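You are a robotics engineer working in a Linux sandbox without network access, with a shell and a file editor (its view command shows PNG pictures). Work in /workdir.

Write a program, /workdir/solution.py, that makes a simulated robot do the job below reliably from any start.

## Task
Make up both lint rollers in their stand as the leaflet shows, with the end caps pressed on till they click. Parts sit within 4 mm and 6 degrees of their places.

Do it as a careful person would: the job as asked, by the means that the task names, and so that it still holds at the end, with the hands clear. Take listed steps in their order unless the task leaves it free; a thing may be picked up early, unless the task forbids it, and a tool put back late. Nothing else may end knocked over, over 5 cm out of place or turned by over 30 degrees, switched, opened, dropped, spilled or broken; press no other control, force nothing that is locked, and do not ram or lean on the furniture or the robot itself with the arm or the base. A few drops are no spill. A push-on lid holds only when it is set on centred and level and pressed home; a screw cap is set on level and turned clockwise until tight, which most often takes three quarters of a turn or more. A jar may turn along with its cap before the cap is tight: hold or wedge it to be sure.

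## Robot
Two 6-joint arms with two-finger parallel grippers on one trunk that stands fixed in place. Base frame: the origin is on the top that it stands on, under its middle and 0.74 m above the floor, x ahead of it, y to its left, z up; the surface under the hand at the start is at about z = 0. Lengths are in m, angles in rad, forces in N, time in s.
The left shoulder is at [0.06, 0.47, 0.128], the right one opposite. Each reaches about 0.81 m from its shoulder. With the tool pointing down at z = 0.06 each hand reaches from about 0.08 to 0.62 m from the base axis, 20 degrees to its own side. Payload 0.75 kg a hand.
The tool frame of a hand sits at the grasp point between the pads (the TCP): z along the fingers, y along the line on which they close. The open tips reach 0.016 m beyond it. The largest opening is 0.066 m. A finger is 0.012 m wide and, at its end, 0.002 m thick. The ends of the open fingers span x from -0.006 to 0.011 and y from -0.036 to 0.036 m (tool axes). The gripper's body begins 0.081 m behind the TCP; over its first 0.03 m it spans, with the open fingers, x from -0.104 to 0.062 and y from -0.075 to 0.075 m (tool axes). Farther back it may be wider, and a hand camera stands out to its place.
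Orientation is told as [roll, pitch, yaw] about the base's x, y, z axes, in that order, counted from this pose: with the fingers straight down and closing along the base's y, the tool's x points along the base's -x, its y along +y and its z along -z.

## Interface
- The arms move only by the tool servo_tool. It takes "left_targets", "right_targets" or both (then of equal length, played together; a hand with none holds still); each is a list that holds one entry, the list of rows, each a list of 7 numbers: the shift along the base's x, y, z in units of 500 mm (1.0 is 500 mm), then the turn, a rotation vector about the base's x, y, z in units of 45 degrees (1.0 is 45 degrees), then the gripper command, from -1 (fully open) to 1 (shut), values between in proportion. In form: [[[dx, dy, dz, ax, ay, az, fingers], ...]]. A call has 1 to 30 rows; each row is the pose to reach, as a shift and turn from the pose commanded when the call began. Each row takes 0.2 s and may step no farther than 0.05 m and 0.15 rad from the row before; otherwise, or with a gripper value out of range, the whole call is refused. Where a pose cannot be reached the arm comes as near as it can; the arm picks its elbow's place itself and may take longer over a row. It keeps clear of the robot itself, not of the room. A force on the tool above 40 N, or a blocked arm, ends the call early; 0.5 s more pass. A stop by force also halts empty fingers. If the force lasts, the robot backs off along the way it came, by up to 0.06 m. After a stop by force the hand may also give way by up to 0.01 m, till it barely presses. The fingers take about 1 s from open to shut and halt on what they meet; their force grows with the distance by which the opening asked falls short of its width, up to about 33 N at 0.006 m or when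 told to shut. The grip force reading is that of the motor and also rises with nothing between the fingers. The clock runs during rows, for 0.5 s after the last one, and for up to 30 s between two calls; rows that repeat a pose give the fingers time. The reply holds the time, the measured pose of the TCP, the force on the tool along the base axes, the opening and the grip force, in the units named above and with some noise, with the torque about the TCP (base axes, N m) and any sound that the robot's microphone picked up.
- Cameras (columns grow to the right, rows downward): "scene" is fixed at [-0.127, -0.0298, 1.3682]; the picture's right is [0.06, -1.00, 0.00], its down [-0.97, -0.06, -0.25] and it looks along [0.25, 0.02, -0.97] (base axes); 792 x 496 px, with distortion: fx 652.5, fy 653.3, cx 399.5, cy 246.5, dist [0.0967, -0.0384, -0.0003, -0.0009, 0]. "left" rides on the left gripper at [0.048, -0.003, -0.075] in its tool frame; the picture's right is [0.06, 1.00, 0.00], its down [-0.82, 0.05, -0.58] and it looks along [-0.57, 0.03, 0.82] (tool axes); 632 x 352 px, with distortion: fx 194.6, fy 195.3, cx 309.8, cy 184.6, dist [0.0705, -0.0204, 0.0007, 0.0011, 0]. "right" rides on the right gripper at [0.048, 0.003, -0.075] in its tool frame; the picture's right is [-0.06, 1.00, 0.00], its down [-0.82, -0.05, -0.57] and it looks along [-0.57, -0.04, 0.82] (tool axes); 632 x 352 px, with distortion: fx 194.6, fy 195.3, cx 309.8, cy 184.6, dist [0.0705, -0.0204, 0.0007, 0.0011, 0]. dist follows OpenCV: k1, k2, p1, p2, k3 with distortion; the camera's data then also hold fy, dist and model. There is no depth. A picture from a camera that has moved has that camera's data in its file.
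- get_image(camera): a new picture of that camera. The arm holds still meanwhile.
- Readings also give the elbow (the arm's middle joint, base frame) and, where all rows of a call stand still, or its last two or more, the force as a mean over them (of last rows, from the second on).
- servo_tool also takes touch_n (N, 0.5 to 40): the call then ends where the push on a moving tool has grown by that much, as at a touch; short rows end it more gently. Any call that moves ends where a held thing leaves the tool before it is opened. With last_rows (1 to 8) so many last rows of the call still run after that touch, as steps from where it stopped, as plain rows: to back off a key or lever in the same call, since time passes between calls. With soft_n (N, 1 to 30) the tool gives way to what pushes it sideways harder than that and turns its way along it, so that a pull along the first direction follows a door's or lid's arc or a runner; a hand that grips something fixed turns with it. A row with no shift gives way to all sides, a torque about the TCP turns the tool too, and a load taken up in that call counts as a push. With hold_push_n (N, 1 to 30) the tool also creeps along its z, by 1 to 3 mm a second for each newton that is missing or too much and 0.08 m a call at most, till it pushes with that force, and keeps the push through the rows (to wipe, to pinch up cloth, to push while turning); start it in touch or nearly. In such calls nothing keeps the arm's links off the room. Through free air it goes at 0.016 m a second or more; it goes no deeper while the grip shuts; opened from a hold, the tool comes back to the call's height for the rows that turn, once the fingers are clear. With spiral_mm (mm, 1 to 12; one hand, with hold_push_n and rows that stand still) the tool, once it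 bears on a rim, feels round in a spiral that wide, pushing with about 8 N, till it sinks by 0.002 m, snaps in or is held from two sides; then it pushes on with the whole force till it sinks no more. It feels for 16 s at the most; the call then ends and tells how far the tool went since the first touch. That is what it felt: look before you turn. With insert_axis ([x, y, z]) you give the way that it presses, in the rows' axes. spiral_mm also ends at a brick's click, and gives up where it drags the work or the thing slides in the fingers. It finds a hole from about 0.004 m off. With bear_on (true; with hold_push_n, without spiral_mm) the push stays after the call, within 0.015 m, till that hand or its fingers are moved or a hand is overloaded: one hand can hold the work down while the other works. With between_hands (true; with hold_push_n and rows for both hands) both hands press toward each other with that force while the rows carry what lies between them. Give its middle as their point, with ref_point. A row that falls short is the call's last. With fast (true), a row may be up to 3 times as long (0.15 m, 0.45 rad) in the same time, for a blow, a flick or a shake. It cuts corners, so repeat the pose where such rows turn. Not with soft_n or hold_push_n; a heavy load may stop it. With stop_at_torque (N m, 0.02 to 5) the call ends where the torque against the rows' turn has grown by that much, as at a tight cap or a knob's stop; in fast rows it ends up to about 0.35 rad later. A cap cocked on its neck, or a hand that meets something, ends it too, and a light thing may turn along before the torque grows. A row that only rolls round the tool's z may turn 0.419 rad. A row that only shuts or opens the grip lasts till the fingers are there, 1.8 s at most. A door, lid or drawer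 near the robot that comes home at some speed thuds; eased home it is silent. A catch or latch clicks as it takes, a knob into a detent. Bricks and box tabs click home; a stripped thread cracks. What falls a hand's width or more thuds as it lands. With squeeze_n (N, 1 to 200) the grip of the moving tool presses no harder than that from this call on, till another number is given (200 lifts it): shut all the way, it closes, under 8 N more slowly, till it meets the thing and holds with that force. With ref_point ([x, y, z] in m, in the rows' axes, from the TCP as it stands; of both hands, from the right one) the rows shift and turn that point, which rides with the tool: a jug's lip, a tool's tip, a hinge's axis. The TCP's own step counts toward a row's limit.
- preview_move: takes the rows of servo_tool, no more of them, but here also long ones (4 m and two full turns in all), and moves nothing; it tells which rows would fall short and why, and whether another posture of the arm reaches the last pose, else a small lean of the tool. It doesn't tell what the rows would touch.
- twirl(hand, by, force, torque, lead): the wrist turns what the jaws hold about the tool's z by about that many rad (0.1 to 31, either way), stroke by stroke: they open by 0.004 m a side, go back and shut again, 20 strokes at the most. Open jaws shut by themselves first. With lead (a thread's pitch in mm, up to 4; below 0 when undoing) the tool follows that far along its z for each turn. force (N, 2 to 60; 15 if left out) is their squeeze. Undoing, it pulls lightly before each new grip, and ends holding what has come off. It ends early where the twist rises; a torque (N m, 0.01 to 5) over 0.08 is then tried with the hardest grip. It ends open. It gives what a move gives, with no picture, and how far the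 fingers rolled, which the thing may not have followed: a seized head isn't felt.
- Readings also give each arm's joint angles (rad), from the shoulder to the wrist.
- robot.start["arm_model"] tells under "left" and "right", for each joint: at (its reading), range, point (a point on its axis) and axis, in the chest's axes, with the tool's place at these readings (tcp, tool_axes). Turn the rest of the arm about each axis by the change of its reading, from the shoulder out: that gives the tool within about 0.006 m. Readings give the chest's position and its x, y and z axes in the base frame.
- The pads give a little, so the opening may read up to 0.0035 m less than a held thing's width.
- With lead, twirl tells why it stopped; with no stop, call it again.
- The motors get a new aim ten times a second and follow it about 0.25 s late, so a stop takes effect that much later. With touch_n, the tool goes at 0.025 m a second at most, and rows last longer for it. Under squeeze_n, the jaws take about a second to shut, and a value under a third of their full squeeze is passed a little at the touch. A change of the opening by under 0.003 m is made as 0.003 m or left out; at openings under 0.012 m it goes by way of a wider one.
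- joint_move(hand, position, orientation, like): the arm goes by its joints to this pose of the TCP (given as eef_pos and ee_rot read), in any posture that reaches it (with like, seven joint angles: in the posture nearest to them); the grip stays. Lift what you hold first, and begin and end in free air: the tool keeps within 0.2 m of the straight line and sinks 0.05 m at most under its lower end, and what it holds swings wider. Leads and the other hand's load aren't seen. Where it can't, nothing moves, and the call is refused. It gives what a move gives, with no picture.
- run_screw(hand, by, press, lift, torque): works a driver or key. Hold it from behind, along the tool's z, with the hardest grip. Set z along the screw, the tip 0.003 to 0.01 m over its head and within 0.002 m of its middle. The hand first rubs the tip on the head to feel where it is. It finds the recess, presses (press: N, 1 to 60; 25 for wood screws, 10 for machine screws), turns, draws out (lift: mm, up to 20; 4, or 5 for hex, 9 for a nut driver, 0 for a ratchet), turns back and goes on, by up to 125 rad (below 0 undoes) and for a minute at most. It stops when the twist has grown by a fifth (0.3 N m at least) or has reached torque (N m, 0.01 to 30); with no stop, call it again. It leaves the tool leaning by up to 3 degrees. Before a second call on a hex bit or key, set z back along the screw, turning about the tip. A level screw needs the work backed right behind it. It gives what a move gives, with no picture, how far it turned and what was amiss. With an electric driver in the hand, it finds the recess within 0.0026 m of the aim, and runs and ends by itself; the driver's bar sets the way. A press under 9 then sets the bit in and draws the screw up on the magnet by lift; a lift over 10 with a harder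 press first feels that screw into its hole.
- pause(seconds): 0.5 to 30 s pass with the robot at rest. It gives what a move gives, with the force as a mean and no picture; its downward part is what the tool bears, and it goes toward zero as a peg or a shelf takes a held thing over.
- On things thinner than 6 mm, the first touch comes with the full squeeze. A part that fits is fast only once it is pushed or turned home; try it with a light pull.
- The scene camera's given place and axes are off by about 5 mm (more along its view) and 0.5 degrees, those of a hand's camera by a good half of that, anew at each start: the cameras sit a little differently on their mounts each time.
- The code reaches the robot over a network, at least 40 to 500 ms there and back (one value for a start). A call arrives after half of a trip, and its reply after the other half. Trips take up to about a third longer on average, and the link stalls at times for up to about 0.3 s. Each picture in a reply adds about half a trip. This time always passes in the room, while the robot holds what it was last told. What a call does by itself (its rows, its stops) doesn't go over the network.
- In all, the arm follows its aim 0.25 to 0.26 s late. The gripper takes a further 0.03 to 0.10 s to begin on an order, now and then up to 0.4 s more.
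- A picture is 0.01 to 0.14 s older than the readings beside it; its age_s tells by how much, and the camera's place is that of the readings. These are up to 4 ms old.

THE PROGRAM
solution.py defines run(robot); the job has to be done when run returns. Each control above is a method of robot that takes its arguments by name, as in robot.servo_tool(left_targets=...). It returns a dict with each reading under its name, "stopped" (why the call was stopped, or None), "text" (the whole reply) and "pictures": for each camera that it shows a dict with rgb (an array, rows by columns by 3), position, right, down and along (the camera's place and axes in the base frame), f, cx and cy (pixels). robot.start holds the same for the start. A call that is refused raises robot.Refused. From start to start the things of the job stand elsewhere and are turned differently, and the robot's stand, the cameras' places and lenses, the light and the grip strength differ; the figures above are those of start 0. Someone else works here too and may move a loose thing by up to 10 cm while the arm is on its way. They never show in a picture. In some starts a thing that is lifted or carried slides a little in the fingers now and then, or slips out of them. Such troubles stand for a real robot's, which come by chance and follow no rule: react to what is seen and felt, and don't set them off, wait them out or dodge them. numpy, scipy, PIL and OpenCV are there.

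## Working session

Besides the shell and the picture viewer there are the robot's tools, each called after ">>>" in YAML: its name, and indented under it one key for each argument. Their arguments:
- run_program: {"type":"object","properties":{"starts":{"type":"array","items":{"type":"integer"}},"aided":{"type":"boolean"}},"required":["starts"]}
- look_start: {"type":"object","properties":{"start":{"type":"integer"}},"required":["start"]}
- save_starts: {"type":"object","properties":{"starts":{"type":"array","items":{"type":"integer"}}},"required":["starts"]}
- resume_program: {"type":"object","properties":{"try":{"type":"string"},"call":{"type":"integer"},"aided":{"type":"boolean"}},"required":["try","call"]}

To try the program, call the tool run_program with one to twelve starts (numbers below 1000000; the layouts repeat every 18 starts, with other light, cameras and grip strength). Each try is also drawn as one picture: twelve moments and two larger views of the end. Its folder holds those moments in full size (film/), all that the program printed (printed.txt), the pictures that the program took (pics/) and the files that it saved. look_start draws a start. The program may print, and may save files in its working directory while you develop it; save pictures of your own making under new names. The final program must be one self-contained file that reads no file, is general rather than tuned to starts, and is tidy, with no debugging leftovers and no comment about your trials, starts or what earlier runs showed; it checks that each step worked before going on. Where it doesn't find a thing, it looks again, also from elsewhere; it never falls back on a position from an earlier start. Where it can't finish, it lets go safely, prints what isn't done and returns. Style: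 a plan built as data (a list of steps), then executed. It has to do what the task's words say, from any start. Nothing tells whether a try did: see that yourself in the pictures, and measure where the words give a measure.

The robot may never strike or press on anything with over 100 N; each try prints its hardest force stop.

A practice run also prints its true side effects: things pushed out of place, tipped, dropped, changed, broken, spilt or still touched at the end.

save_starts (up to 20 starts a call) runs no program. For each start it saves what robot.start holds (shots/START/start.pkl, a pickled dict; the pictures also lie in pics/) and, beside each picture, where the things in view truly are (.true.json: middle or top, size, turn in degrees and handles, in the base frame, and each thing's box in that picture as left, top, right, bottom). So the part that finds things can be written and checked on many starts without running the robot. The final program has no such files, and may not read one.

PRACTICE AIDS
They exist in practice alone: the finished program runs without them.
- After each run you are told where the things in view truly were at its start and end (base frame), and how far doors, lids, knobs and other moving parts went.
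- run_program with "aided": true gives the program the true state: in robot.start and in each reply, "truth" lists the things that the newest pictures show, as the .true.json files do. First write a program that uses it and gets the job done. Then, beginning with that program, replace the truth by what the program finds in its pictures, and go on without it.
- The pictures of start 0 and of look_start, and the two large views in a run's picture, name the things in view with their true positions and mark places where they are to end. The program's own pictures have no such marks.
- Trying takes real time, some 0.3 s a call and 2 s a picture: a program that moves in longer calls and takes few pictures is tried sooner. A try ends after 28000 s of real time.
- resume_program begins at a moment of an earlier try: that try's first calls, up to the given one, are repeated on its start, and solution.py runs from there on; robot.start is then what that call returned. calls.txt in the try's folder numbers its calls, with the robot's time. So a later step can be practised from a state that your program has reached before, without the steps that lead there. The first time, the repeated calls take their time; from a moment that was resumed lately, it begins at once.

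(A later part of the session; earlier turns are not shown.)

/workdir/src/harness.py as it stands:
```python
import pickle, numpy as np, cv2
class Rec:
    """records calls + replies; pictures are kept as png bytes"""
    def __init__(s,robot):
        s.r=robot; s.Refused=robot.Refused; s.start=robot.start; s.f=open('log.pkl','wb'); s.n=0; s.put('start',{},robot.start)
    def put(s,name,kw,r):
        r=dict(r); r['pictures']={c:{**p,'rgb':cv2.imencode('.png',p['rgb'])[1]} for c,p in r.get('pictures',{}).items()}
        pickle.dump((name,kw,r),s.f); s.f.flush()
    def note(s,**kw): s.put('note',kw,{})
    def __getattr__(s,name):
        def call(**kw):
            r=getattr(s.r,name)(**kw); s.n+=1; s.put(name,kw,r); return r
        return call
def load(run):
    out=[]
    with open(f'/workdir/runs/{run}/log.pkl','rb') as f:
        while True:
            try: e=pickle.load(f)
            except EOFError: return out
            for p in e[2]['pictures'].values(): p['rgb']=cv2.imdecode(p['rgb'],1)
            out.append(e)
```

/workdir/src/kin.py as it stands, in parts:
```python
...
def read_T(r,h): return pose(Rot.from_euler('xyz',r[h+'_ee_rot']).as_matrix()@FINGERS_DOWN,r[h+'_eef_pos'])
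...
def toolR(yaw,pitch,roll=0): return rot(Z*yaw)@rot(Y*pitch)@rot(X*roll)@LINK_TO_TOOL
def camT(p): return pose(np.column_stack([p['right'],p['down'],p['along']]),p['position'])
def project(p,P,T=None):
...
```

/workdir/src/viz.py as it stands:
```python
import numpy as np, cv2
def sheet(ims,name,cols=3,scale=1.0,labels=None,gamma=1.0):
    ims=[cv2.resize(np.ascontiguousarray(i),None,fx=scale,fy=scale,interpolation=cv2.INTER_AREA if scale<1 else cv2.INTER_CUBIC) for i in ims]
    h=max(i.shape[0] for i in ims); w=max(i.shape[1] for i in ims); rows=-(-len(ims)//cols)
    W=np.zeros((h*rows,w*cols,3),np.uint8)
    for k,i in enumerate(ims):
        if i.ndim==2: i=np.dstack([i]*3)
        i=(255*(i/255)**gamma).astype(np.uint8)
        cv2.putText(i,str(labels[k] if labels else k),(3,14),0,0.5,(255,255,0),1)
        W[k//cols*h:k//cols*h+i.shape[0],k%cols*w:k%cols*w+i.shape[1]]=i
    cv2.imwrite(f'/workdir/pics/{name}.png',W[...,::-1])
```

View /workdir/pics/a.png

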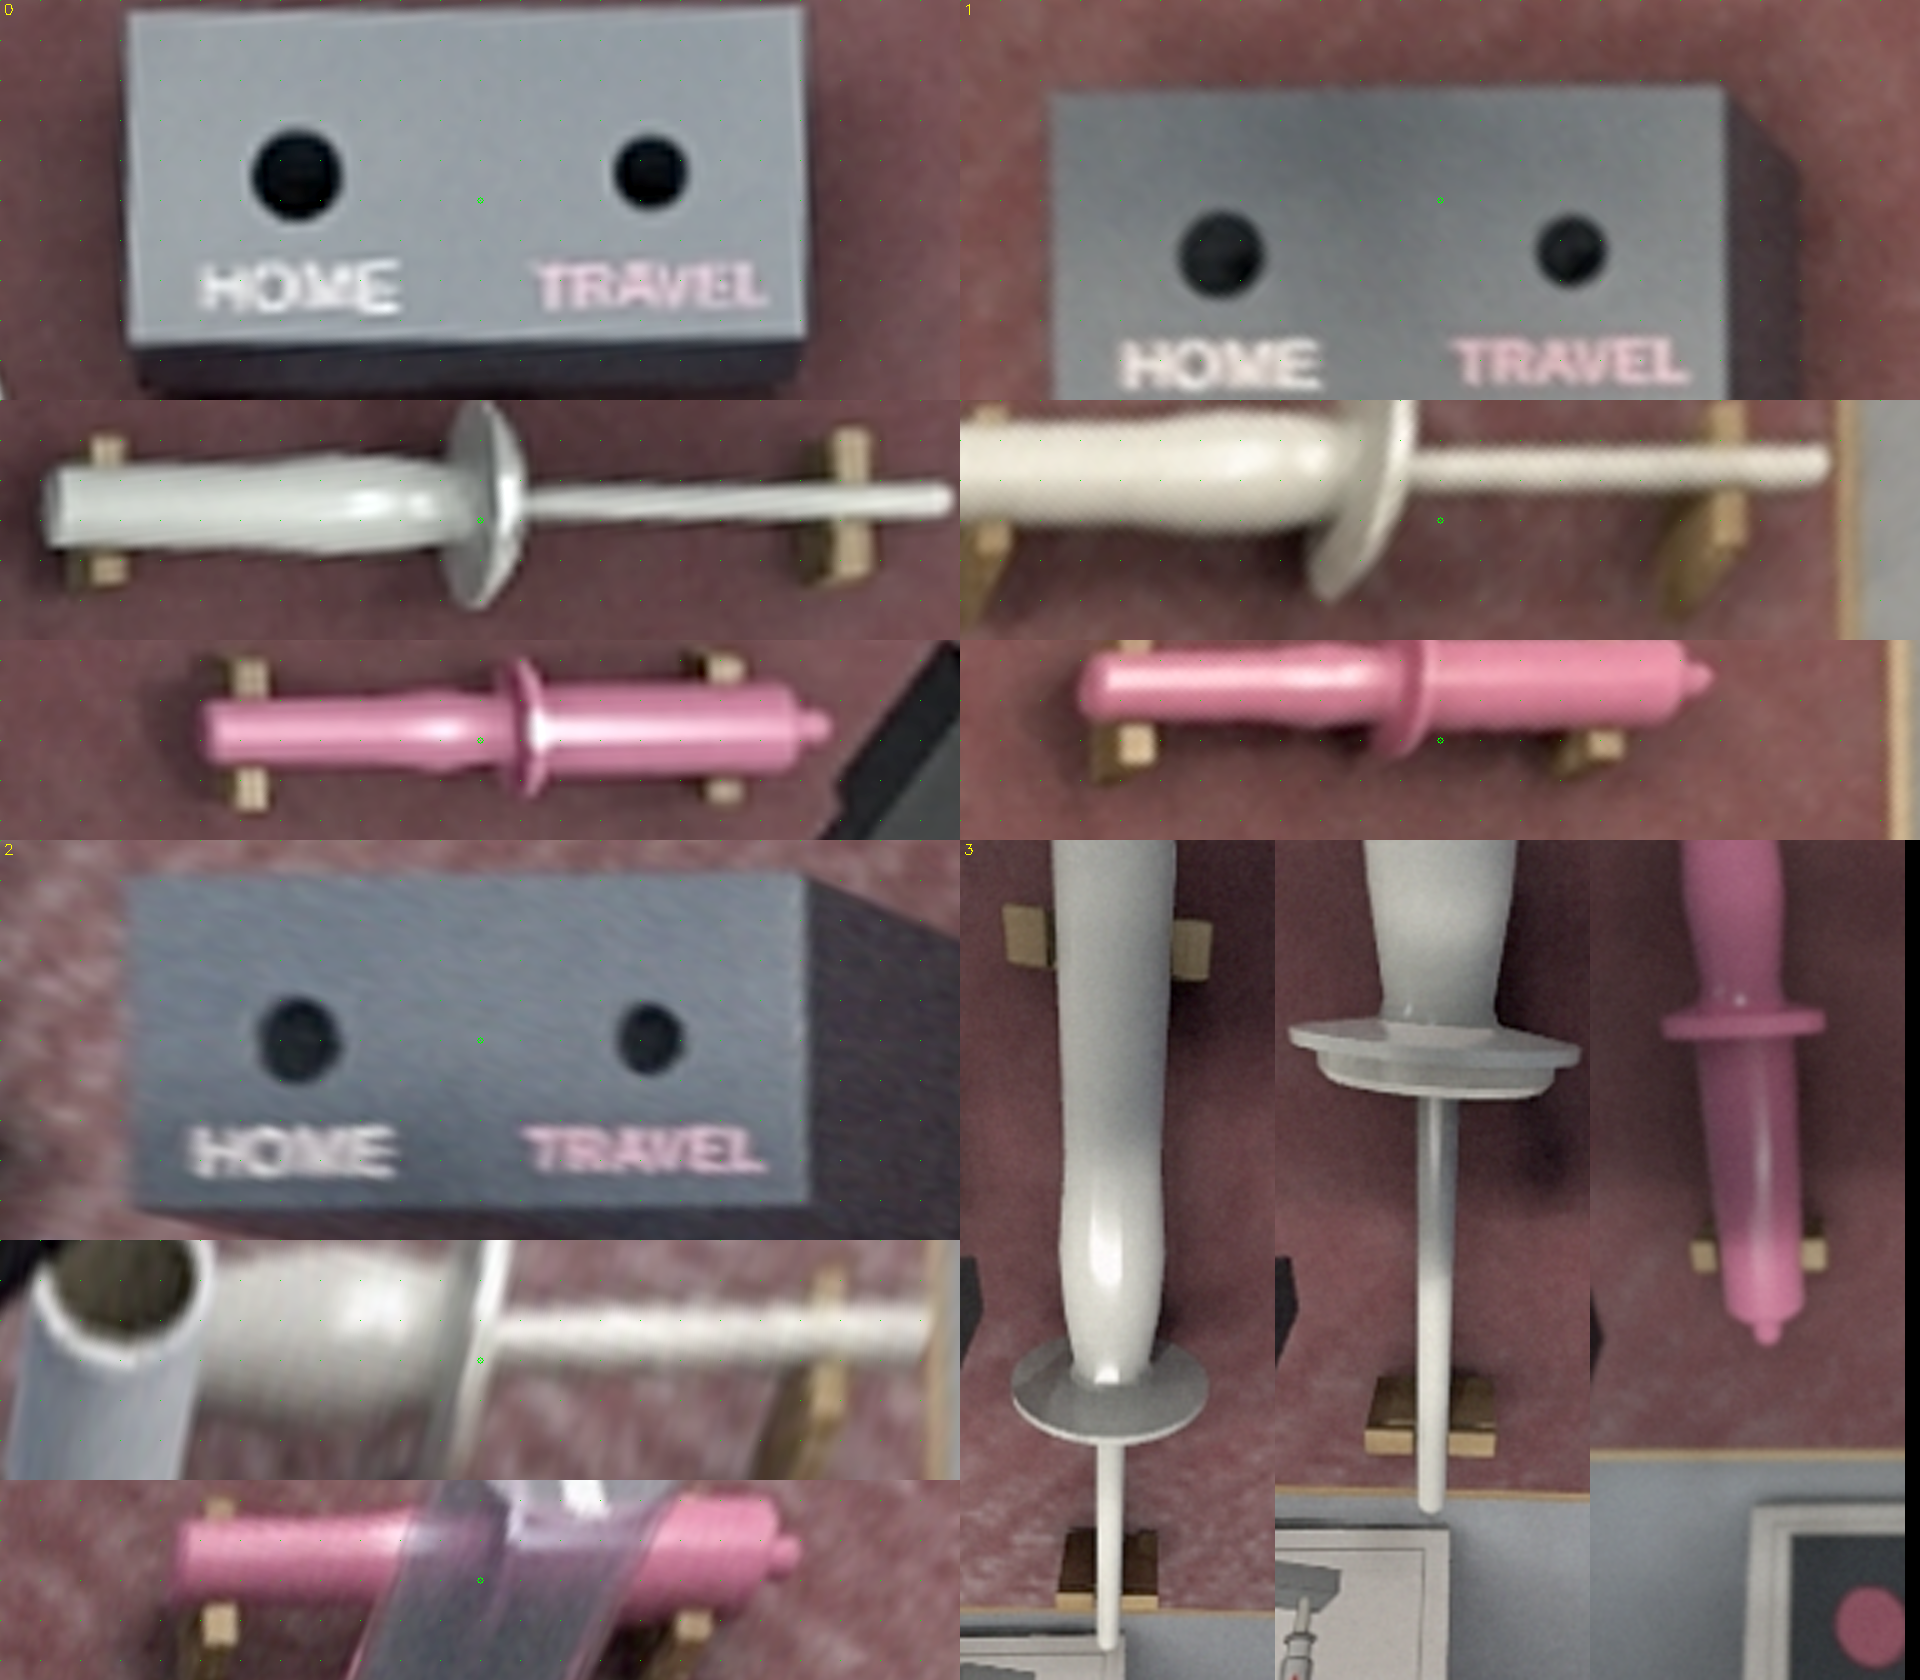

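```bash
cd /workdir; mkdir -p parts; cat > parts/10_geometry.py <<'E'
import cv2
import numpy as np
from scipy import ndimage
from scipy.spatial.transform import Rotation

# ---------------------------------------------------------------------------------------------
# Rigid geometry
# ---------------------------------------------------------------------------------------------

X, Y, Z = np.eye(3)
MM = 0.001
DEG = np.pi / 180


def unit(v):
    v = np.asarray(v, float)
    return v / np.maximum(np.linalg.norm(v, axis=-1, keepdims=True), 1e-12)


def length(v):
    return np.linalg.norm(v, axis=-1)


def flat(v):
    """The level part of a vector."""
    return np.asarray(v) * [1.0, 1.0, 0.0]


def rot(turn):
    return cv2.Rodrigues(np.asarray(turn, float))[0]


def turn_of(R):
    return Rotation.from_matrix(R).as_rotvec()


def swing(a, b):
    """The shortest turn that takes direction a to direction b."""
    axis = np.cross(a, b)
    return unit(axis) * np.arctan2(length(axis), np.dot(a, b))


def pose(R=np.eye(3), p=np.zeros(3)):
    T = np.eye(4)
    T[:3, :3], T[:3, 3] = R, p
    return T


def inv(T):
    return pose(T[:3, :3].T, -T[:3, :3].T @ T[:3, 3])


def apply(T, points):
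    return np.asarray(points) @ T[:3, :3].T + T[:3, 3]


def shifted(T, shift):
    return pose(T[:3, :3], T[:3, 3] + shift)


def turned(T, turn, pivot):
    R = rot(turn)
    return pose(R, pivot - R @ pivot) @ T


def axis_pose(foot, axis):
    """A frame at foot whose z runs along axis."""
    return pose(rot(swing(Z, unit(axis))), foot)


def into_span(enter, leave, start, step, low, high):
    """Narrows the stretch of each ray start + t * step to where it lies between low and high."""
    step = np.where(np.abs(step) < 1e-12, 1e-12, step)
    a, b = (low - start) / step, (high - start) / step
    return np.maximum(enter, np.minimum(a, b)), np.minimum(leave, np.maximum(a, b))


def behind_box(eye, points, low, high):
    enter, leave = 0.0, 1.0
    for k in range(3):
        enter, leave = into_span(enter, leave, eye[k], points[:, k] - eye[k], low[k], high[k])
    return leave > enter


def behind_cylinders(eye, points, cylinders):
    """Which points are hidden from eye by any of the cylinders (z0, z1, radius) round the z axis."""
    z0, z1, radius = np.asarray(cylinders).T[:, :, None]
    ray = points - eye
    a = np.maximum(ray[:, 0] ** 2 + ray[:, 1] ** 2, 1e-14)
    middle = -(ray[:, :2] @ eye[:2]) / a
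    half = np.sqrt(np.maximum(middle ** 2 - (eye[:2] @ eye[:2] - radius ** 2) / a, 0))
    enter, leave = into_span(np.maximum(middle - half, 0), np.minimum(middle + half, 1), eye[2], ray[:, 2], z0, z1)
    return (leave > enter).any(0)


def behind_balls(eye, points, centres, radii):
    ray = points - eye
    reach = length(ray)[:, None]
    along = (ray / reach) @ (centres - eye).T
    nearest = np.clip(along, 0, reach)
    return (((centres - eye) ** 2).sum(1) - 2 * nearest * along + nearest ** 2 < radii ** 2).any(1)
E
cat > parts/20_shapes.py <<'E'
# ---------------------------------------------------------------------------------------------
# Shapes: the edges that each thing shows to a camera, and what it hides
# ---------------------------------------------------------------------------------------------

# What tells the two sides of an edge apart; it is greater on the inner side.
ANY, BRIGHT, DARK, RED, NOT_RED, BLUE, WOOD = range(7)


def edge_rows(points, along, outward, cue):
    """Edge samples as rows of: point, direction of the edge, direction away from the thing, cue."""
    rows = np.empty((len(points), 10))
    rows[:, 0:3], rows[:, 3:6], rows[:, 6:9], rows[:, 9] = points, along, outward, cue
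    return rows


def line_edge(a, b, outward, cue, spacing):
    a, b = np.asarray(a, float), np.asarray(b, float)
    count = max(2, int(length(b - a) / spacing))
    return edge_rows(a + (b - a) * ((np.arange(count) + 0.5) / count)[:, None], unit(b - a), outward, cue)


def spokes(count):
    angle = (np.arange(count) + 0.5) * 2 * np.pi / count
    return np.column_stack([np.cos(angle), np.sin(angle), 0 * angle])


def round_about(radial):
    return radial[:, [1, 0, 2]] * [-1, 1, 0]


def rectangle_edges(half_x, half_y, z, cue, spacing):
    corners = [(half_x, half_y, z), (-half_x, half_y, z), (-half_x, -half_y, z), (half_x, -half_y, z)]
    return [line_edge(corners[k], corners[(k + 1) % 4], out, cue, spacing) for k, out in enumerate((Y, -X, -Y, X))]


class Lathe:
    """A round part: its outline as (height, radius) in mm, the corners that show as rims, its bore."""

    def __init__(self, outline, rims, cue, bore=0.0, rings=(), clear=False):
        self.outline = np.array(outline, float) * MM
        self.rims, self.cue, self.bore, self.rings, self.clear = rims, cue, bore * MM, rings, clear
        self.height, self.radius = self.outline.max(0)
        self.bands = [(a, b) for a, b in zip(self.outline, self.outline[1:]) if b[0] - a[0] > 1.4 * MM]
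        self.cores = [(a[0] + 0.1 * MM, b[0] - 0.1 * MM, min(a[1], b[1]) - 0.3 * MM) for a, b in self.bands]

    def radius_at(self, z):
        return np.interp(z, *self.outline.T)

    def edges(self, eye, focal):
        rows = [self.flank(eye, focal, a, b) for a, b in self.bands]
        rows += [self.rim(eye, focal, k) for k in self.rims]
        for z, facing in ((0, eye[2] < 0), (self.height, eye[2] > self.height)):
            if facing and abs(unit(eye - Z * z)[2]) > 0.3:
                for radius, cue in self.rings:
                    radial = spokes(self.samples(eye, focal, z, 2 * np.pi * radius * MM))
                    rows.append(edge_rows(radial * radius * MM + Z * z, round_about(radial), radial, cue))
        return np.vstack(rows)

    @staticmethod
    def samples(eye, focal, z, extent, least=10):
        return int(np.clip(extent * focal / length(eye - Z * z) / 3, least, 70))

    def flank(self, eye, focal, a, b):
        """Where the line of sight grazes the band between outline corners a and b."""
        middle = (a[0] + b[0]) / 2
        count = self.samples(eye, focal, middle, (b[0] - a[0]) * length(unit(eye - Z * middle)[:2]), 1)
        z, radius = np.tile(a + (b - a) * ((np.arange(count) + 0.5) / count)[:, None], (2, 1)).T
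        slope = (b[1] - a[1]) / (b[0] - a[0])
        graze = (radius + slope * (eye[2] - z)) / max(length(eye[:2]), 1e-9)
        angle = np.arctan2(eye[1], eye[0]) + np.repeat([1, -1], count) * np.arccos(np.clip(graze, -1, 1))
        radial = np.column_stack([np.cos(angle), np.sin(angle), 0 * angle])
        points = radial * radius[:, None] + Z * z[:, None]
        return edge_rows(points, unit(radial * slope + Z), radial, self.cue)[np.abs(graze) < 0.95]

    def rim(self, eye, focal, k):
        """Outline corner k all round; it has the part's cue where it is seen against the background."""
        closed = np.vstack([[0, 0], self.outline, [self.height, 0]])
        z, radius = closed[k + 1]
        radial = spokes(self.samples(eye, focal, z, 2 * np.pi * radius))
        points = radial * radius + Z * z
        normals = [unit(radial * dz - Z * dr) for dz, dr in np.diff(closed[k:k + 3], axis=0)]
        below, above = (((eye - points) * normal).sum(1) > 0 for normal in normals)
        cue = np.where(below != above, self.cue, ANY)
        rows = edge_rows(points, round_about(radial), unit(normals[0] + normals[1]), cue)
        return rows if self.clear else rows[below | above]

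    def hides(self, eye, points):
        return np.zeros(len(points), bool) if self.clear else behind_cylinders(eye, points, self.cores)


class Board:
    """The felt board with its wooden frame; its frame of reference lies on the table."""
    half, height = np.array([0.140, 0.350]), 0.008
    felt = half - 0.0055

    def __init__(self):
        self.rows = np.vstack(rectangle_edges(*self.felt, self.height, WOOD, 0.008))
        self.rows[:, 6:9] *= -1

    def edges(self, eye, focal):
        return self.rows

    def hides(self, eye, points):
        return behind_box(eye, points, [*-self.half, -1], [*self.half, self.height - 0.5 * MM])


class Stand:
    """The block with its two holes (sideways place, radius), each named as it is labelled."""
    half, height = np.array([0.042, 0.085]), 0.046
    holes = {"HOME": (0.043, 0.0110), "TRAVEL": (-0.045, 0.0090)}

    def __init__(self):
        rows = rectangle_edges(*self.half, self.height, ANY, 0.004)
        for y, radius in self.holes.values():
            radial = spokes(32)
            rows.append(edge_rows(radial * radius + [0, y, self.height], round_about(radial), radial, DARK))
        for corner in self.half * [(1, 1), (1, -1), (-1, 1), (-1, -1)]:
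            rows.append(line_edge([*corner, 0.012], [*corner, self.height], unit([*np.sign(corner), 0]), ANY, 0.005))
        self.rows = np.vstack(rows)

    def edges(self, eye, focal):
        rows = self.rows.copy()
        beyond = rows[:, :3] + unit(rows[:, :3] - eye) * 0.01
        rows[(rows[:, 9] == ANY) & ~self.hides(eye, beyond), 9] = NOT_RED
        return rows

    def hides(self, eye, points):
        inner = self.half - 0.3 * MM
        return behind_box(eye, points, [*-inner, 0], [*inner, self.height - 0.3 * MM])


SHAPES = {
    "board": Board(),
    "stand": Stand(),
    "pink handle": Lathe([(0, 7), (1, 8), (40, 8), (58, 9.5), (66, 9.4), (77, 8), (79, 9), (79, 17.5), (82, 17.5),
                          (82, 11), (146, 11), (147, 10), (147, 3.5), (154, 3.5), (155, 2.5)],
                         rims=(1, 7, 8, 10, 14), cue=RED),
    "white handle": Lathe([(0, 9), (1, 10), (48, 10), (72, 12), (84, 12), (104, 10), (107, 26), (109, 26), (109, 21),
                           (113, 21), (113, 4), (223, 4), (224, 3)], rims=(1, 6, 7, 9, 12), cue=BRIGHT),
    "short roll": Lathe([(0, 16), (64, 16)], rims=(0, 1), cue=BRIGHT, bore=12, rings=[(13, DARK)]),
    "long roll": Lathe([(0, 19.5), (100, 19.5)], rims=(0, 1), cue=BRIGHT, bore=16, rings=[(17, DARK)]),
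    "spool": Lathe([(0, 15), (102, 15)], rims=(0, 1), cue=BLUE, bore=5, rings=[(5, DARK)]),
    "pink cap": Lathe([(0, 16.5), (15, 16.5), (16, 15)], rims=(0, 1), cue=RED, bore=4),
    "white cap": Lathe([(0, 19.5), (15, 19.5), (16, 18)], rims=(0, 1), cue=BRIGHT, bore=4),
    "cover": Lathe([(0, 25), (130, 25)], rims=(0, 1), cue=ANY, bore=23, clear=True),
}
E
cat > parts/30_fit.py <<'E'
# ---------------------------------------------------------------------------------------------
# Fitting the shapes' edges to pictures
# ---------------------------------------------------------------------------------------------

STEP = 0.5          # px between the samples across an edge
EDGE_NOISE = 1.2    # px; neighbouring samples err together, so this is more than their scatter
random = np.random.default_rng(0)


class Frame:
    """A pose, in the world or riding on another frame."""

    def __init__(self, T, parent=None):
        self.T, self.parent = T, parent

    @property
    def world(self):
        return self.parent.world @ self.T if self.parent else self.T

    def rides_on(self, other):
        return self is other or (self.parent is not None and self.parent.rides_on(other))

    def attach(self, parent):
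        self.T, self.parent = (inv(parent.world) if parent else np.eye(4)) @ self.world, parent


class Thing(Frame):
    def __init__(self, name, T, parent=None, shape=None):
        super().__init__(T, parent)
        self.name, self.shape = name, shape or SHAPES[name]

    def at(self, height):
        return apply(self.world, Z * height)

    @property
    def axis(self):
        return self.world[:3, 2]

    @property
    def middle(self):
        return self.at(self.shape.height / 2)

    def hides(self, eye, points):
        back = inv(self.world)
        return self.shape.hides(apply(back, eye), apply(back, points))


def camera_pose(picture):
    axes = np.column_stack([picture["right"], picture["down"], picture["along"]])
    return pose(rot(turn_of(axes)), picture["position"])


class View(Frame):
    """A picture with its lens, its camera's pose and what of the robot stands in its way."""

    def __init__(self, picture):
        super().__init__(camera_pose(picture))
        self.rgb = cv2.GaussianBlur(picture["rgb"].astype(np.float32), (0, 0), 0.6)
        self.focal = np.array([picture["f"], picture.get("fy", picture["f"])])
        self.centre = np.array([picture["cx"], picture["cy"]])
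        self.dist = np.array(picture.get("dist", np.zeros(5)), float)
        self.size = np.array(self.rgb.shape[1::-1])
        self.free = np.ones(self.rgb.shape[:2], bool)
        self.robot_balls = None

    @property
    def eye(self):
        return self.world[:3, 3]

    def project(self, points):
        """Pixels of world points; those far outside the field of view land far outside the picture."""
        local = apply(inv(self.world), points)
        depth = np.maximum(local[..., 2], 1e-4)
        x, y = local[..., 0] / depth, local[..., 1] / depth
        k1, k2, p1, p2 = self.dist[:4]
        r2 = np.minimum(x * x + y * y, 1.1 * ((self.size / 2 / self.focal) ** 2).sum())
        gain = 1 + k1 * r2 + k2 * r2 * r2 + 2 * np.clip(p1 * y + p2 * x, -0.02, 0.02)
        return np.stack([x * gain + p2 * r2, y * gain + p1 * r2], -1) * self.focal + self.centre

    def rays(self, pixels):
        plane = ((np.asarray(pixels, float) - self.centre) / self.focal).reshape(-1, 1, 2)
        plane = cv2.undistortPoints(plane, np.eye(3), self.dist).reshape(-1, 2)
        return unit(np.column_stack([plane, np.ones(len(plane))]) @ self.world[:3, :3].T)

    def shows(self, points, things=()):
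        """Which points lie in the picture, with neither the robot nor any of the things before them."""
        pixels = self.project(points)
        seen = ((pixels > 3) & (pixels < self.size - 4)).all(-1)
        column, row = np.rint(pixels[seen]).astype(int).T
        seen[seen] = self.free[row, column]
        if self.robot_balls is not None:
            seen[seen] = ~behind_balls(self.eye, points[seen], *self.robot_balls)
        for thing in things:
            seen[seen] = ~thing.hides(self.eye, points[seen])
        return seen

    def sample(self, pixels, image=None):
        pixels = pixels.astype(np.float32)
        image = self.rgb if image is None else image
        return cv2.remap(image, pixels[..., 0], pixels[..., 1], cv2.INTER_LINEAR, borderMode=cv2.BORDER_REPLICATE)


class Loose:
    """How far a fit may move a frame: spreads of shift and turn, in axes of its parent, about a pivot of its own."""

    def __init__(self, frame, shift, turn, pivot=np.zeros(3), axes=np.eye(3)):
        self.frame, self.start, self.pivot = frame, frame.T, np.asarray(pivot, float)
        spread = np.concatenate([np.broadcast_to(shift, 3), np.broadcast_to(turn, 3)])
        self.basis = (np.kron(np.eye(2), axes) * spread)[:, spread > 0]

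    def set(self, x):
        move = self.basis @ x
        self.frame.T = shifted(turned(self.start, move[3:], apply(self.start, self.pivot)), move[:3])

    def slopes(self, points, pull):
        """How pull . point changes with each parameter, for points that ride on the frame."""
        R = self.frame.parent.world[:3, :3] if self.frame.parent else np.eye(3)
        arm = points - apply(self.frame.world, self.pivot)
        return np.hstack([pull @ R, np.cross(arm, pull) @ R]) @ self.basis


class Outline:
    """The edges of one thing that one view shows, and how the picture runs across them."""

    def __init__(self, view, thing, others):
        self.view, self.thing = view, thing
        T = thing.world
        rows = thing.shape.edges(apply(inv(T), view.eye), view.focal[0])
        rows = rows[view.shows(apply(T, rows[:, :3]), {thing, *others})]
        self.local, self.cue = rows[:, :3], rows[:, 9].astype(int)
        points = apply(T, self.local)
        self.pixels = view.project(points)
        slope = (view.project(points[:, None] + 1e-5 * np.eye(3)) - self.pixels[:, None]) / 1e-5
        along, outward = (np.einsum("nk,nkj->nj", rows[:, k:k + 3] @ T[:3, :3].T, slope) for k in (3, 6))
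        across = unit(along[:, ::-1] * [1, -1])
        self.across = across * np.where((across * outward).sum(1) < 0, -1, 1)[:, None]
        self.pull = np.einsum("nkj,nj->nk", slope, self.across)

    def slopes(self, loose):
        points = apply(self.thing.world, self.local)
        return np.hstack([each.slopes(points, self.pull)
                          * (int(self.thing.rides_on(each.frame)) - int(self.view.rides_on(each.frame)))
                          for each in loose])

    def moved(self):
        return ((self.view.project(apply(self.thing.world, self.local)) - self.pixels) * self.across).sum(1)

    def scan(self, reach):
        """Offsets across the edges; there the steepness of the picture, and how like each edge it is (0 to 1)."""
        offsets = np.arange(-reach - 2, reach + 2 + STEP / 2, STEP)
        pixels = self.pixels[:, None] + self.across[:, None] * offsets[:, None]
        aside = (self.across[:, ::-1] * [1.2, -1.2])[:, None]
        colour = sum(self.view.sample(pixels + k * aside) for k in (-1, 0, 1)) / 3
        steep = length(colour[:, 5:-3] - colour[:, 3:-5]) / np.sqrt(3)
        shade = np.log(colour + 12)
        red, green, blue = np.moveaxis(shade[:, :-8] - shade[:, 8:], -1, 0)
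        light, warm = (red + green + blue) / 3, red - green
        tells = np.stack([0 * light + 0.03, light / 2, -light / 2, warm + 0.3 * np.maximum(light, 0),
                          red * -1 + blue, blue - red, green - blue])
        right_way = 1 / (1 + np.exp(-np.clip(tells[self.cue, np.arange(len(self.cue))] / 0.03 - 0.5, -20, 20)))
        contrast = steep / (colour[:, 4:-4].mean(-1) + 40)
        likeness = contrast ** 2 / (contrast ** 2 + 0.02 ** 2) * (0.25 + 0.75 * right_way)
        return offsets[4:-4], steep, likeness

    def match(self, reach):
        """For each sample, how far off the best edge within reach lies and how good it is."""
        offsets, steep, likeness = self.scan(np.ceil(reach) + 1)
        before, here, after = steep[:, :-2], steep[:, 1:-1], steep[:, 2:]
        peaks = ((here >= before) & (here > after)) * likeness[:, 1:-1]
        best = (peaks * np.sqrt(here) * np.exp(-(offsets[1:-1] / reach) ** 2)).argmax(1)
        before, here, after, good = (a[np.arange(len(best)), best] for a in (before, here, after, peaks))
        between = np.clip((after - before) / np.maximum(4 * here - 2 * before - 2 * after, 1e-6), -0.5, 0.5)
        return offsets[1:-1][best] + STEP * between, good


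class Fit:
    """Moves the loose frames till the things' edges lie on the edges in the views."""

    def __init__(self, views, things, loose, others=()):
        self.views, self.things, self.loose, self.others = views, things, loose, [*things, *others]
        self.cuts = np.cumsum([each.basis.shape[1] for each in loose])
        self.x = np.zeros(self.cuts[-1])
        self.covariance = np.eye(len(self.x))

    def set(self, x):
        self.x = x
        for each, part in zip(self.loose, np.split(x, self.cuts[:-1])):
            each.set(part)

    def outlines(self):
        found = (Outline(view, thing, self.others) for view in self.views for thing in self.things)
        return [outline for outline in found if len(outline.local)]

    def search(self, rounds=(1.0, 0.3)):
        """Tries many poses at once, each round in a narrower share of the allowed spread."""
        for share in rounds:
            outlines = self.outlines()
            if not outlines:
                break
            slopes = np.vstack([outline.slopes(self.loose) for outline in outlines]).astype(np.float32)
            reach = int(np.clip(3 * share * np.percentile(length(slopes), 80), 4, 45))
            likeness = []
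            for outline in outlines:
                _, steep, like = outline.scan(reach)
                likeness.append(like * (steep / (ndimage.maximum_filter1d(steep, 7) + 1e-6)) ** 4)
            chosen = random.permutation(len(slopes))[:350]
            self.set(self.x + self.anneal(slopes[chosen] / STEP, np.vstack(likeness)[chosen], share))
        return self

    def anneal(self, slopes, likeness, share):
        middle, last = likeness.shape[1] // 2, likeness.shape[1] - 1
        rows = np.arange(len(slopes)) * likeness.shape[1]
        elite, scatter = np.zeros((1, len(self.x))), share * np.eye(len(self.x))
        for width in np.geomspace(max(middle / 8, 1.5), 1.0, 7):
            table = ndimage.gaussian_filter1d(ndimage.maximum_filter1d(likeness, 2 * int(width) + 1), width)
            table[:, [0, last]] = table.mean()
            tries = elite[random.integers(len(elite), size=900)] + random.normal(size=(900, len(self.x))) @ scatter.T
            tries[:len(elite)] = elite
            places = np.clip(tries.astype(np.float32) @ slopes.T + (middle + 0.5), 0, last).astype(np.int32)
            score = table.ravel()[places + rows].mean(1) - 0.006 * ((self.x + tries) ** 2).sum(1)
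            elite = tries[np.argsort(-score)[:40]]
            scatter = 0.6 * np.linalg.cholesky(np.atleast_2d(np.cov(elite.T)) + 1e-6 * np.eye(len(self.x)))
        return elite[0]

    def refine(self, reaches=(3.0, 2.0, 1.5)):
        """Robust least squares on the nearest edges."""
        for reach in reaches:
            outlines = self.outlines()
            if not outlines:
                break
            wanted, good = np.hstack([outline.match(reach) for outline in outlines])
            slopes = np.vstack([outline.slopes(self.loose) for outline in outlines])
            step = np.zeros(len(self.x))
            for scale in np.geomspace(reach, max(reach / 4, 0.45), 6):
                weight = good / (1 + ((wanted - slopes @ step) / scale) ** 2) ** 2 / EDGE_NOISE ** 2
                self.covariance = np.linalg.inv(slopes.T * weight @ slopes + np.eye(len(step)))
                step = self.covariance @ (slopes.T * weight @ wanted - self.x)
            self.set(self.x + step)
        return self

    def doubt(self, which=0):
        """Covariance of the shift and turn of one loose frame."""
        span = slice(self.cuts[which - 1] if which else 0, self.cuts[which])
        return self.loose[which].basis @ self.covariance[span, span] @ self.loose[which].basis.T


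def support(views, thing, others=()):
    """The share of a thing's expected edges that the views bear out, and how many samples that rests on."""
    outlines = [Outline(view, thing, others) for view in views]
    matches = [outline.match(1.5) for outline in outlines if len(outline.local)]
    if not matches:
        return 0.0, 0
    offset, good = np.hstack(matches)
    return float(np.mean(good * np.exp(-(offset / 1.2) ** 2))), len(good)
E
cat > build.py <<'E'
import glob,sys
def text(upto='99'):
    return '\n\n'.join(open(f).read() for f in sorted(glob.glob('/workdir/parts/*.py')) if f.split('/')[-1][:2]<=upto)
if __name__=='__main__':
    open('/workdir/src/core.py','w').write(text())
E
cat >> src/viz.py <<'E'
def overlay(view,things,others=(),s=2,crop=None,C=None):
    if C is None: import core as C
    im=cv2.resize(np.clip(view.rgb,0,255).astype(np.uint8),None,fx=s,fy=s,interpolation=cv2.INTER_CUBIC)
    for t in things:
        o=C.Outline(view,t,[*things,*others])
        if not len(o.local): continue
        off,good=o.match(1.5)
        for u,d,g in zip(o.pixels,off,good):
            q=g*np.exp(-(d/1.2)**2)
            cv2.circle(im,tuple(np.rint(((u+.5)*s-.5)*16).astype(int)),14,(0,255,0) if q>.4 else (255,200,0) if q>.15 else (255,0,0),-1,cv2.LINE_AA,4)
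    if crop is not None:
        c=(view.project(crop[0])*s).astype(int); r=crop[1]*s
        im=cv2.copyMakeBorder(im,r,r,r,r,cv2.BORDER_CONSTANT); c=np.clip(c,0,view.size*s); im=im[c[1]:c[1]+2*r,c[0]:c[0]+2*r]
    return im
E
python3 build.py; cat > t1.py <<'E'
import sys,time; sys.path.insert(0,'src')
from harness import *; from viz import *; import kin; from truth import *
from core import *
np.set_printoptions(precision=1,suppress=True,linewidth=170)
out={}
for run in ('004_start0','004_start18'):
  L=load(run); ims=[]; out[run]=[]
  board=Thing('board',pose(p=[.265,-.032,0])); stand=Thing('stand',pose(p=[.265,-.032,.008]))
  for n,k,r in L:
    if 'clock' in r: last=r
    if n=='get_image' and k['camera']!='scene':
        h=k['camera']; v=View(r['pictures'][h]); T0=v.T
        m=np.ones((352,632),np.uint8); cv2.fillPoly(m,[np.array([(0,160),(250,135),(252,160),(185,352),(0,352)]),np.array([(632,175),(370,135),(366,160),(430,352),(632,352)])],0); v.free=m>0
        t=time.time()
        f=Fit([v],[board,stand],[Loose(v,.007,3*DEG,pivot=Z*.05)]).search().refine()
        Tt=kin.read_T(last,h); E=v.T@inv(T0)
        if h=='left' or 0:print(len(ims),h,'%.2f'%(time.time()-t),(apply(E,Tt[:3,3])-Tt[:3,3])*1000,turn_of(E[:3,:3])/DEG,'tool',turn_of(E[:3,:3])@Tt[:3,:3]/DEG,np.round([*support([v],board,[stand]),*support([v],stand)],2).tolist(),np.sqrt(np.diag(f.doubt()))*1000)
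        ims.append(overlay(v,[board,stand],s=1)); out[run].append((h,v.T,T0,last,f.doubt()))
  if run=='004_start0': sheet(ims[:24],'a',4,scale=.75)
import pickle; pickle.dump(out,open('reg.pkl','wb'))
E
python3 t1.py
```

```text
0 left 0.07 [1.4 8.3 1.3] [ 1.   0.7 -0.1] tool [-1.   0.7  0.1] [0.87, 56.0, 0.74, 199.0] [1.7 0.9 0.6 2.7 5.8 2.5]
2 left 0.02 [2.  7.2 1.7] [1.7 0.5 0.7] tool [-1.7  0.5 -0.7] [0.61, 41.0, 0.66, 19.0] [ 1.9  2.9  0.4 12.1  5.6 14.5]
4 left 0.02 [2.8 7.1 2.1] [1.2 1.1 0.3] tool [-1.2  1.1 -0.3] [0.93, 33.0, 0.75, 32.0] [ 1.1  2.3  0.2 10.7  5.1  6.5]
6 left 0.01 [1.5 6.8 2.3] [0.9 0.9 0.1] tool [-0.9  0.9 -0.1] [0.96, 27.0, 0.69, 8.0] [1.2 2.2 0.4 9.5 8.3 4.5]
8 left 0.02 [2.1 5.5 2.3] [1.1 1.2 0.1] tool [-1.1  1.2 -0.1] [0.97, 52.0, 0.81, 54.0] [1.5 2.  0.5 7.5 5.9 3.4]
10 left 0.02 [-0.6  2.8 -0.1] [0.9 0.3 0.1] tool [-0.8  0.3 -0.2] [0.88, 53.0, 0.0, 0.0] [ 5.7  5.   7.  29.4 31.3  6.2]
12 left 0.03 [1.8 5.5 2.4] [1.2 1.1 0.2] tool [-1.2  1.1 -0.2] [0.89, 48.0, 0.73, 107.0] [1.8 1.6 1.  6.  6.4 3.7]
14 left 0.03 [2.4 7.6 2.1] [1.4 0.8 0.3] tool [-0.2  1.5 -0.3] [0.89, 54.0, 0.78, 91.0] [0.8 1.2 1.5 5.6 4.  2. ]
16 left 0.04 [5.4 8.4 3.5] [1.5 1.  0.1] tool [-0.2  1.8 -0.1] [0.89, 99.0, 0.88, 158.0] [0.5 0.5 0.5 2.6 2.5 1.8]
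18 left 0.04 [4.9 9.1 2.7] [1.4 0.9 0.1] tool [-0.2  1.7 -0.1] [0.81, 81.0, 0.8, 133.0] [0.2 0.2 0.3 2.  1.6 1.8]
20 left 0.06 [ 3.9 10.5 -2.9] [1.5 0.6 0.3] tool [-0.4  1.6 -0.1] [0.72, 116.0, 0.74, 204.0] [0.6 0.5 0.8 2.9 2.7 2.2]
22 left 0.06 [ 3.6 11.1 -3.2] [1.4 0.6 0.5] tool [-0.4  1.5 -0.2] [0.72, 116.0, 0.75, 202.0] [0.5 0.6 0.7 2.8 2.5 2. ]
24 left 0.06 [ 3.9 10.4 -2.9] [1.4 0.6 0.3] tool [-0.4  1.5 -0.1] [0.71, 121.0, 0.77, 195.0] [0.6 0.5 1.  3.1 3.  2.3]
26 left 0.03 [ 6.6 12.  -3.4] [1.5 0.3 1. ] tool [-1.2  1.5 -0.1] [0.66, 100.0, 0.83, 98.0] [1.  1.1 2.  4.1 4.9 4.4]
28 left 0.00 [-0. -0.  0.] [0. 0. 0.] tool [0. 0. 0.] [0.0, 0.0, 0.0, 0.0] [ 7.   7.   7.  52.4 52.4 52.4]
30 left 0.04 [ 3.9  9.4 -1.6] [ 0.9  0.9 -0.7] tool [ 1.1  0.9 -0.2] [0.71, 118.0, 0.88, 154.0] [0.8 0.7 1.2 3.9 4.1 2.8]
32 left 0.05 [ 3.4 10.2 -1.1] [1.8 0.1 0.9] tool [-1.6  1.   0.4] [0.75, 114.0, 0.82, 174.0] [1.  0.7 2.1 3.4 3.7 3.3]
34 left 0.04 [ 3.5 10.6 -0. ] [1.7 0.1 1. ] tool [-1.7  1.   0.3] [0.76, 112.0, 0.82, 137.0] [1.2 0.9 2.6 3.8 4.  3.5]
36 left 0.05 [ 3.5 10.5 -0.9] [1.7 0.  0.9] tool [-1.6  0.9  0.4] [0.74, 108.0, 0.82, 173.0] [1.1 0.9 2.2 3.5 3.8 3.6]
38 left 0.02 [4.3 3.1 6.2] [1.3 1.4 0.2] tool [-0.   1.9 -0.2] [0.89, 92.0, 0.9, 15.0] [2.5 2.9 1.  9.2 7.7 3.3]
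40 left 0.03 [-0.8  4.   6. ] [ 0.7  0.9 -0.1] tool [-0.1  1.2  0. ] [0.89, 123.0, 0.0, 0.0] [ 6.6  2.7  1.4  7.8 17.7  2.9]
42 left 0.06 [ 3.3  6.8 -0.3] [1.5 1.1 0.1] tool [ 1.6 -0.8 -0. ] [0.84, 123.0, 0.85, 177.0] [1.  0.7 0.6 2.  3.5 1.4]
44 left 0.05 [ 0.2  5.4 -2. ] [ 0.5  1.1 -0.2] tool [-0.5  1.  -0.4] [0.78, 105.0, 0.73, 202.0] [1.1 0.8 0.6 2.4 3.7 2.5]
46 left 0.06 [3.5 7.  2.6] [ 0.7  1.2 -0.6] tool [ 1.5  0.5 -0.1] [0.67, 128.0, 0.85, 208.0] [1.7 1.2 1.  3.4 4.5 2.7]
0 left 0.04 [-3.1  5.   1.2] [ 0.8  0.7 -0.1] tool [-0.8  0.7  0.1] [0.89, 56.0, 0.74, 203.0] [1.7 1.  0.6 2.8 5.6 2.5]
2 left 0.02 [-2.1  5.   2.1] [1.3 0.7 0.3] tool [-1.3  0.7 -0.3] [0.6, 41.0, 0.66, 20.0] [ 1.7  2.7  0.4 11.5  5.3 13.6]
4 left 0.02 [-1.4  3.9  1.7] [1.1 1.3 0.2] tool [-1.1  1.3 -0.2] [0.91, 32.0, 0.75, 29.0] [ 1.2  2.2  0.3 10.4  5.3  6.9]
6 left 0.01 [-2.2  3.1  2.1] [1.  1.2 0. ] tool [-1.   1.2 -0. ] [0.97, 25.0, 0.68, 12.0] [ 1.1  3.5  0.5 15.7  7.5  4.7]
8 left 0.02 [-2.2  1.8  2.2] [1.1 1.3 0.1] tool [-1.1  1.3 -0.1] [0.96, 49.0, 0.82, 62.0] [1.3 1.7 0.4 6.4 5.2 3.1]
10 left 0.02 [-2.9  1.  -0.3] [ 0.2  1.1 -0.1] tool [-0.2  1.1  0. ] [0.88, 52.0, 0.23, 1.0] [ 5.6  4.7  6.8 27.6 31.1  5.9]
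12 left 0.03 [-2.5  2.7  2.1] [1.  1.2 0.1] tool [-1.   1.2 -0.1] [0.86, 49.0, 0.7, 102.0] [1.7 1.9 1.2 6.8 6.7 3.8]
14 left 0.03 [-2.6  7.2  3.5] [1.5 1.  0.3] tool [-0.1  1.8 -0.3] [0.84, 53.0, 0.72, 90.0] [0.8 1.3 1.5 5.9 3.9 2. ]
16 left 0.04 [-0.2  8.   3.2] [1.5 1.2 0.1] tool [-0.1  1.9 -0.1] [0.88, 99.0, 0.87, 155.0] [0.5 0.5 0.5 2.7 2.4 1.8]
18 left 0.04 [-0.5  9.   2.7] [1.5 1.1 0.1] tool [-0.1  1.8 -0.1] [0.78, 82.0, 0.82, 133.0] [0.2 0.2 0.3 2.1 1.7 1.8]
20 left 0.05 [-0.9 10.2 -5.7] [1.5 0.7 0.2] tool [-0.2  1.6 -0.1] [0.67, 116.0, 0.7, 205.0] [0.5 0.6 0.8 3.1 2.7 2.1]
22 left 0.05 [-1.1 10.4 -5.9] [1.4 0.7 0.2] tool [-0.2  1.6 -0.1] [0.65, 116.0, 0.71, 201.0] [0.5 0.6 0.8 3.1 2.7 2. ]
24 left 0.05 [-1.4 10.6 -5.3] [1.4 0.7 0.3] tool [-0.3  1.6 -0.2] [0.66, 120.0, 0.72, 199.0] [0.5 0.6 1.  3.2 3.2 2.3]
26 left 0.03 [ 2.3 10.7 -6.2] [1.7 0.2 1. ] tool [-1.1  1.6  0. ] [0.59, 101.0, 0.79, 100.0] [1.  1.3 2.  4.3 5.4 4.7]
28 left 0.00 [-0. -0.  0.] [0. 0. 0.] tool [0. 0. 0.] [0.0, 0.0, 0.0, 0.0] [ 7.   7.   7.  52.4 52.4 52.4]
30 left 0.04 [-0.8 11.1 -3.8] [ 1.   1.  -0.7] tool [ 1.2  1.  -0.2] [0.65, 119.0, 0.85, 162.0] [0.8 0.7 1.2 3.9 4.2 3. ]
32 left 0.04 [-1.4  8.9 -1.9] [1.8 0.4 0.9] tool [-1.6  1.3  0.3] [0.72, 120.0, 0.8, 177.0] [0.9 0.8 2.3 3.6 3.8 3.3]
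34 left 0.04 [-1.1  8.5 -1.7] [1.8 0.3 0.9] tool [-1.7  1.1  0.3] [0.72, 116.0, 0.81, 153.0] [1.1 0.8 2.4 3.6 3.9 3.3]
36 left 0.04 [-1.2  8.8 -1.6] [1.9 0.4 1. ] tool [-1.7  1.3  0.3] [0.72, 114.0, 0.79, 178.0] [1.  0.9 2.3 3.8 3.9 3.6]
38 left 0.02 [-0.5  2.8  7.8] [1.3 1.6 0.2] tool [ 0.1  2.  -0.1] [0.88, 90.0, 0.9, 16.0] [2.4 2.8 1.1 9.1 7.4 3.3]
40 left 0.02 [-2.1  3.3  6.4] [ 0.6  1.8 -0. ] tool [0.3 1.9 0.1] [0.9, 121.0, 0.0, 0.0] [ 6.6  2.7  1.5  8.1 17.6  3. ]
42 left 0.05 [ 5.6  9.2 -0.2] [1.7 1.1 0.1] tool [ 1.8 -0.9 -0.1] [0.82, 124.0, 0.81, 193.0] [1.  0.7 0.6 2.1 3.6 1.4]
44 left 0.05 [-5.9  2.7 -1.1] [ 0.4  0.8 -0.3] tool [-0.3  0.9 -0.2] [0.7, 108.0, 0.71, 208.0] [1.1 0.9 0.7 3.  3.8 2.6]
46 left 0.04 [-3.5  8.7 -0.5] [ 1.1  1.2 -0. ] tool [ 1.1  1.2 -0.3] [0.62, 141.0, 0.83, 201.0] [1.3 1.2 0.6 2.7 4.2 2.3]
```

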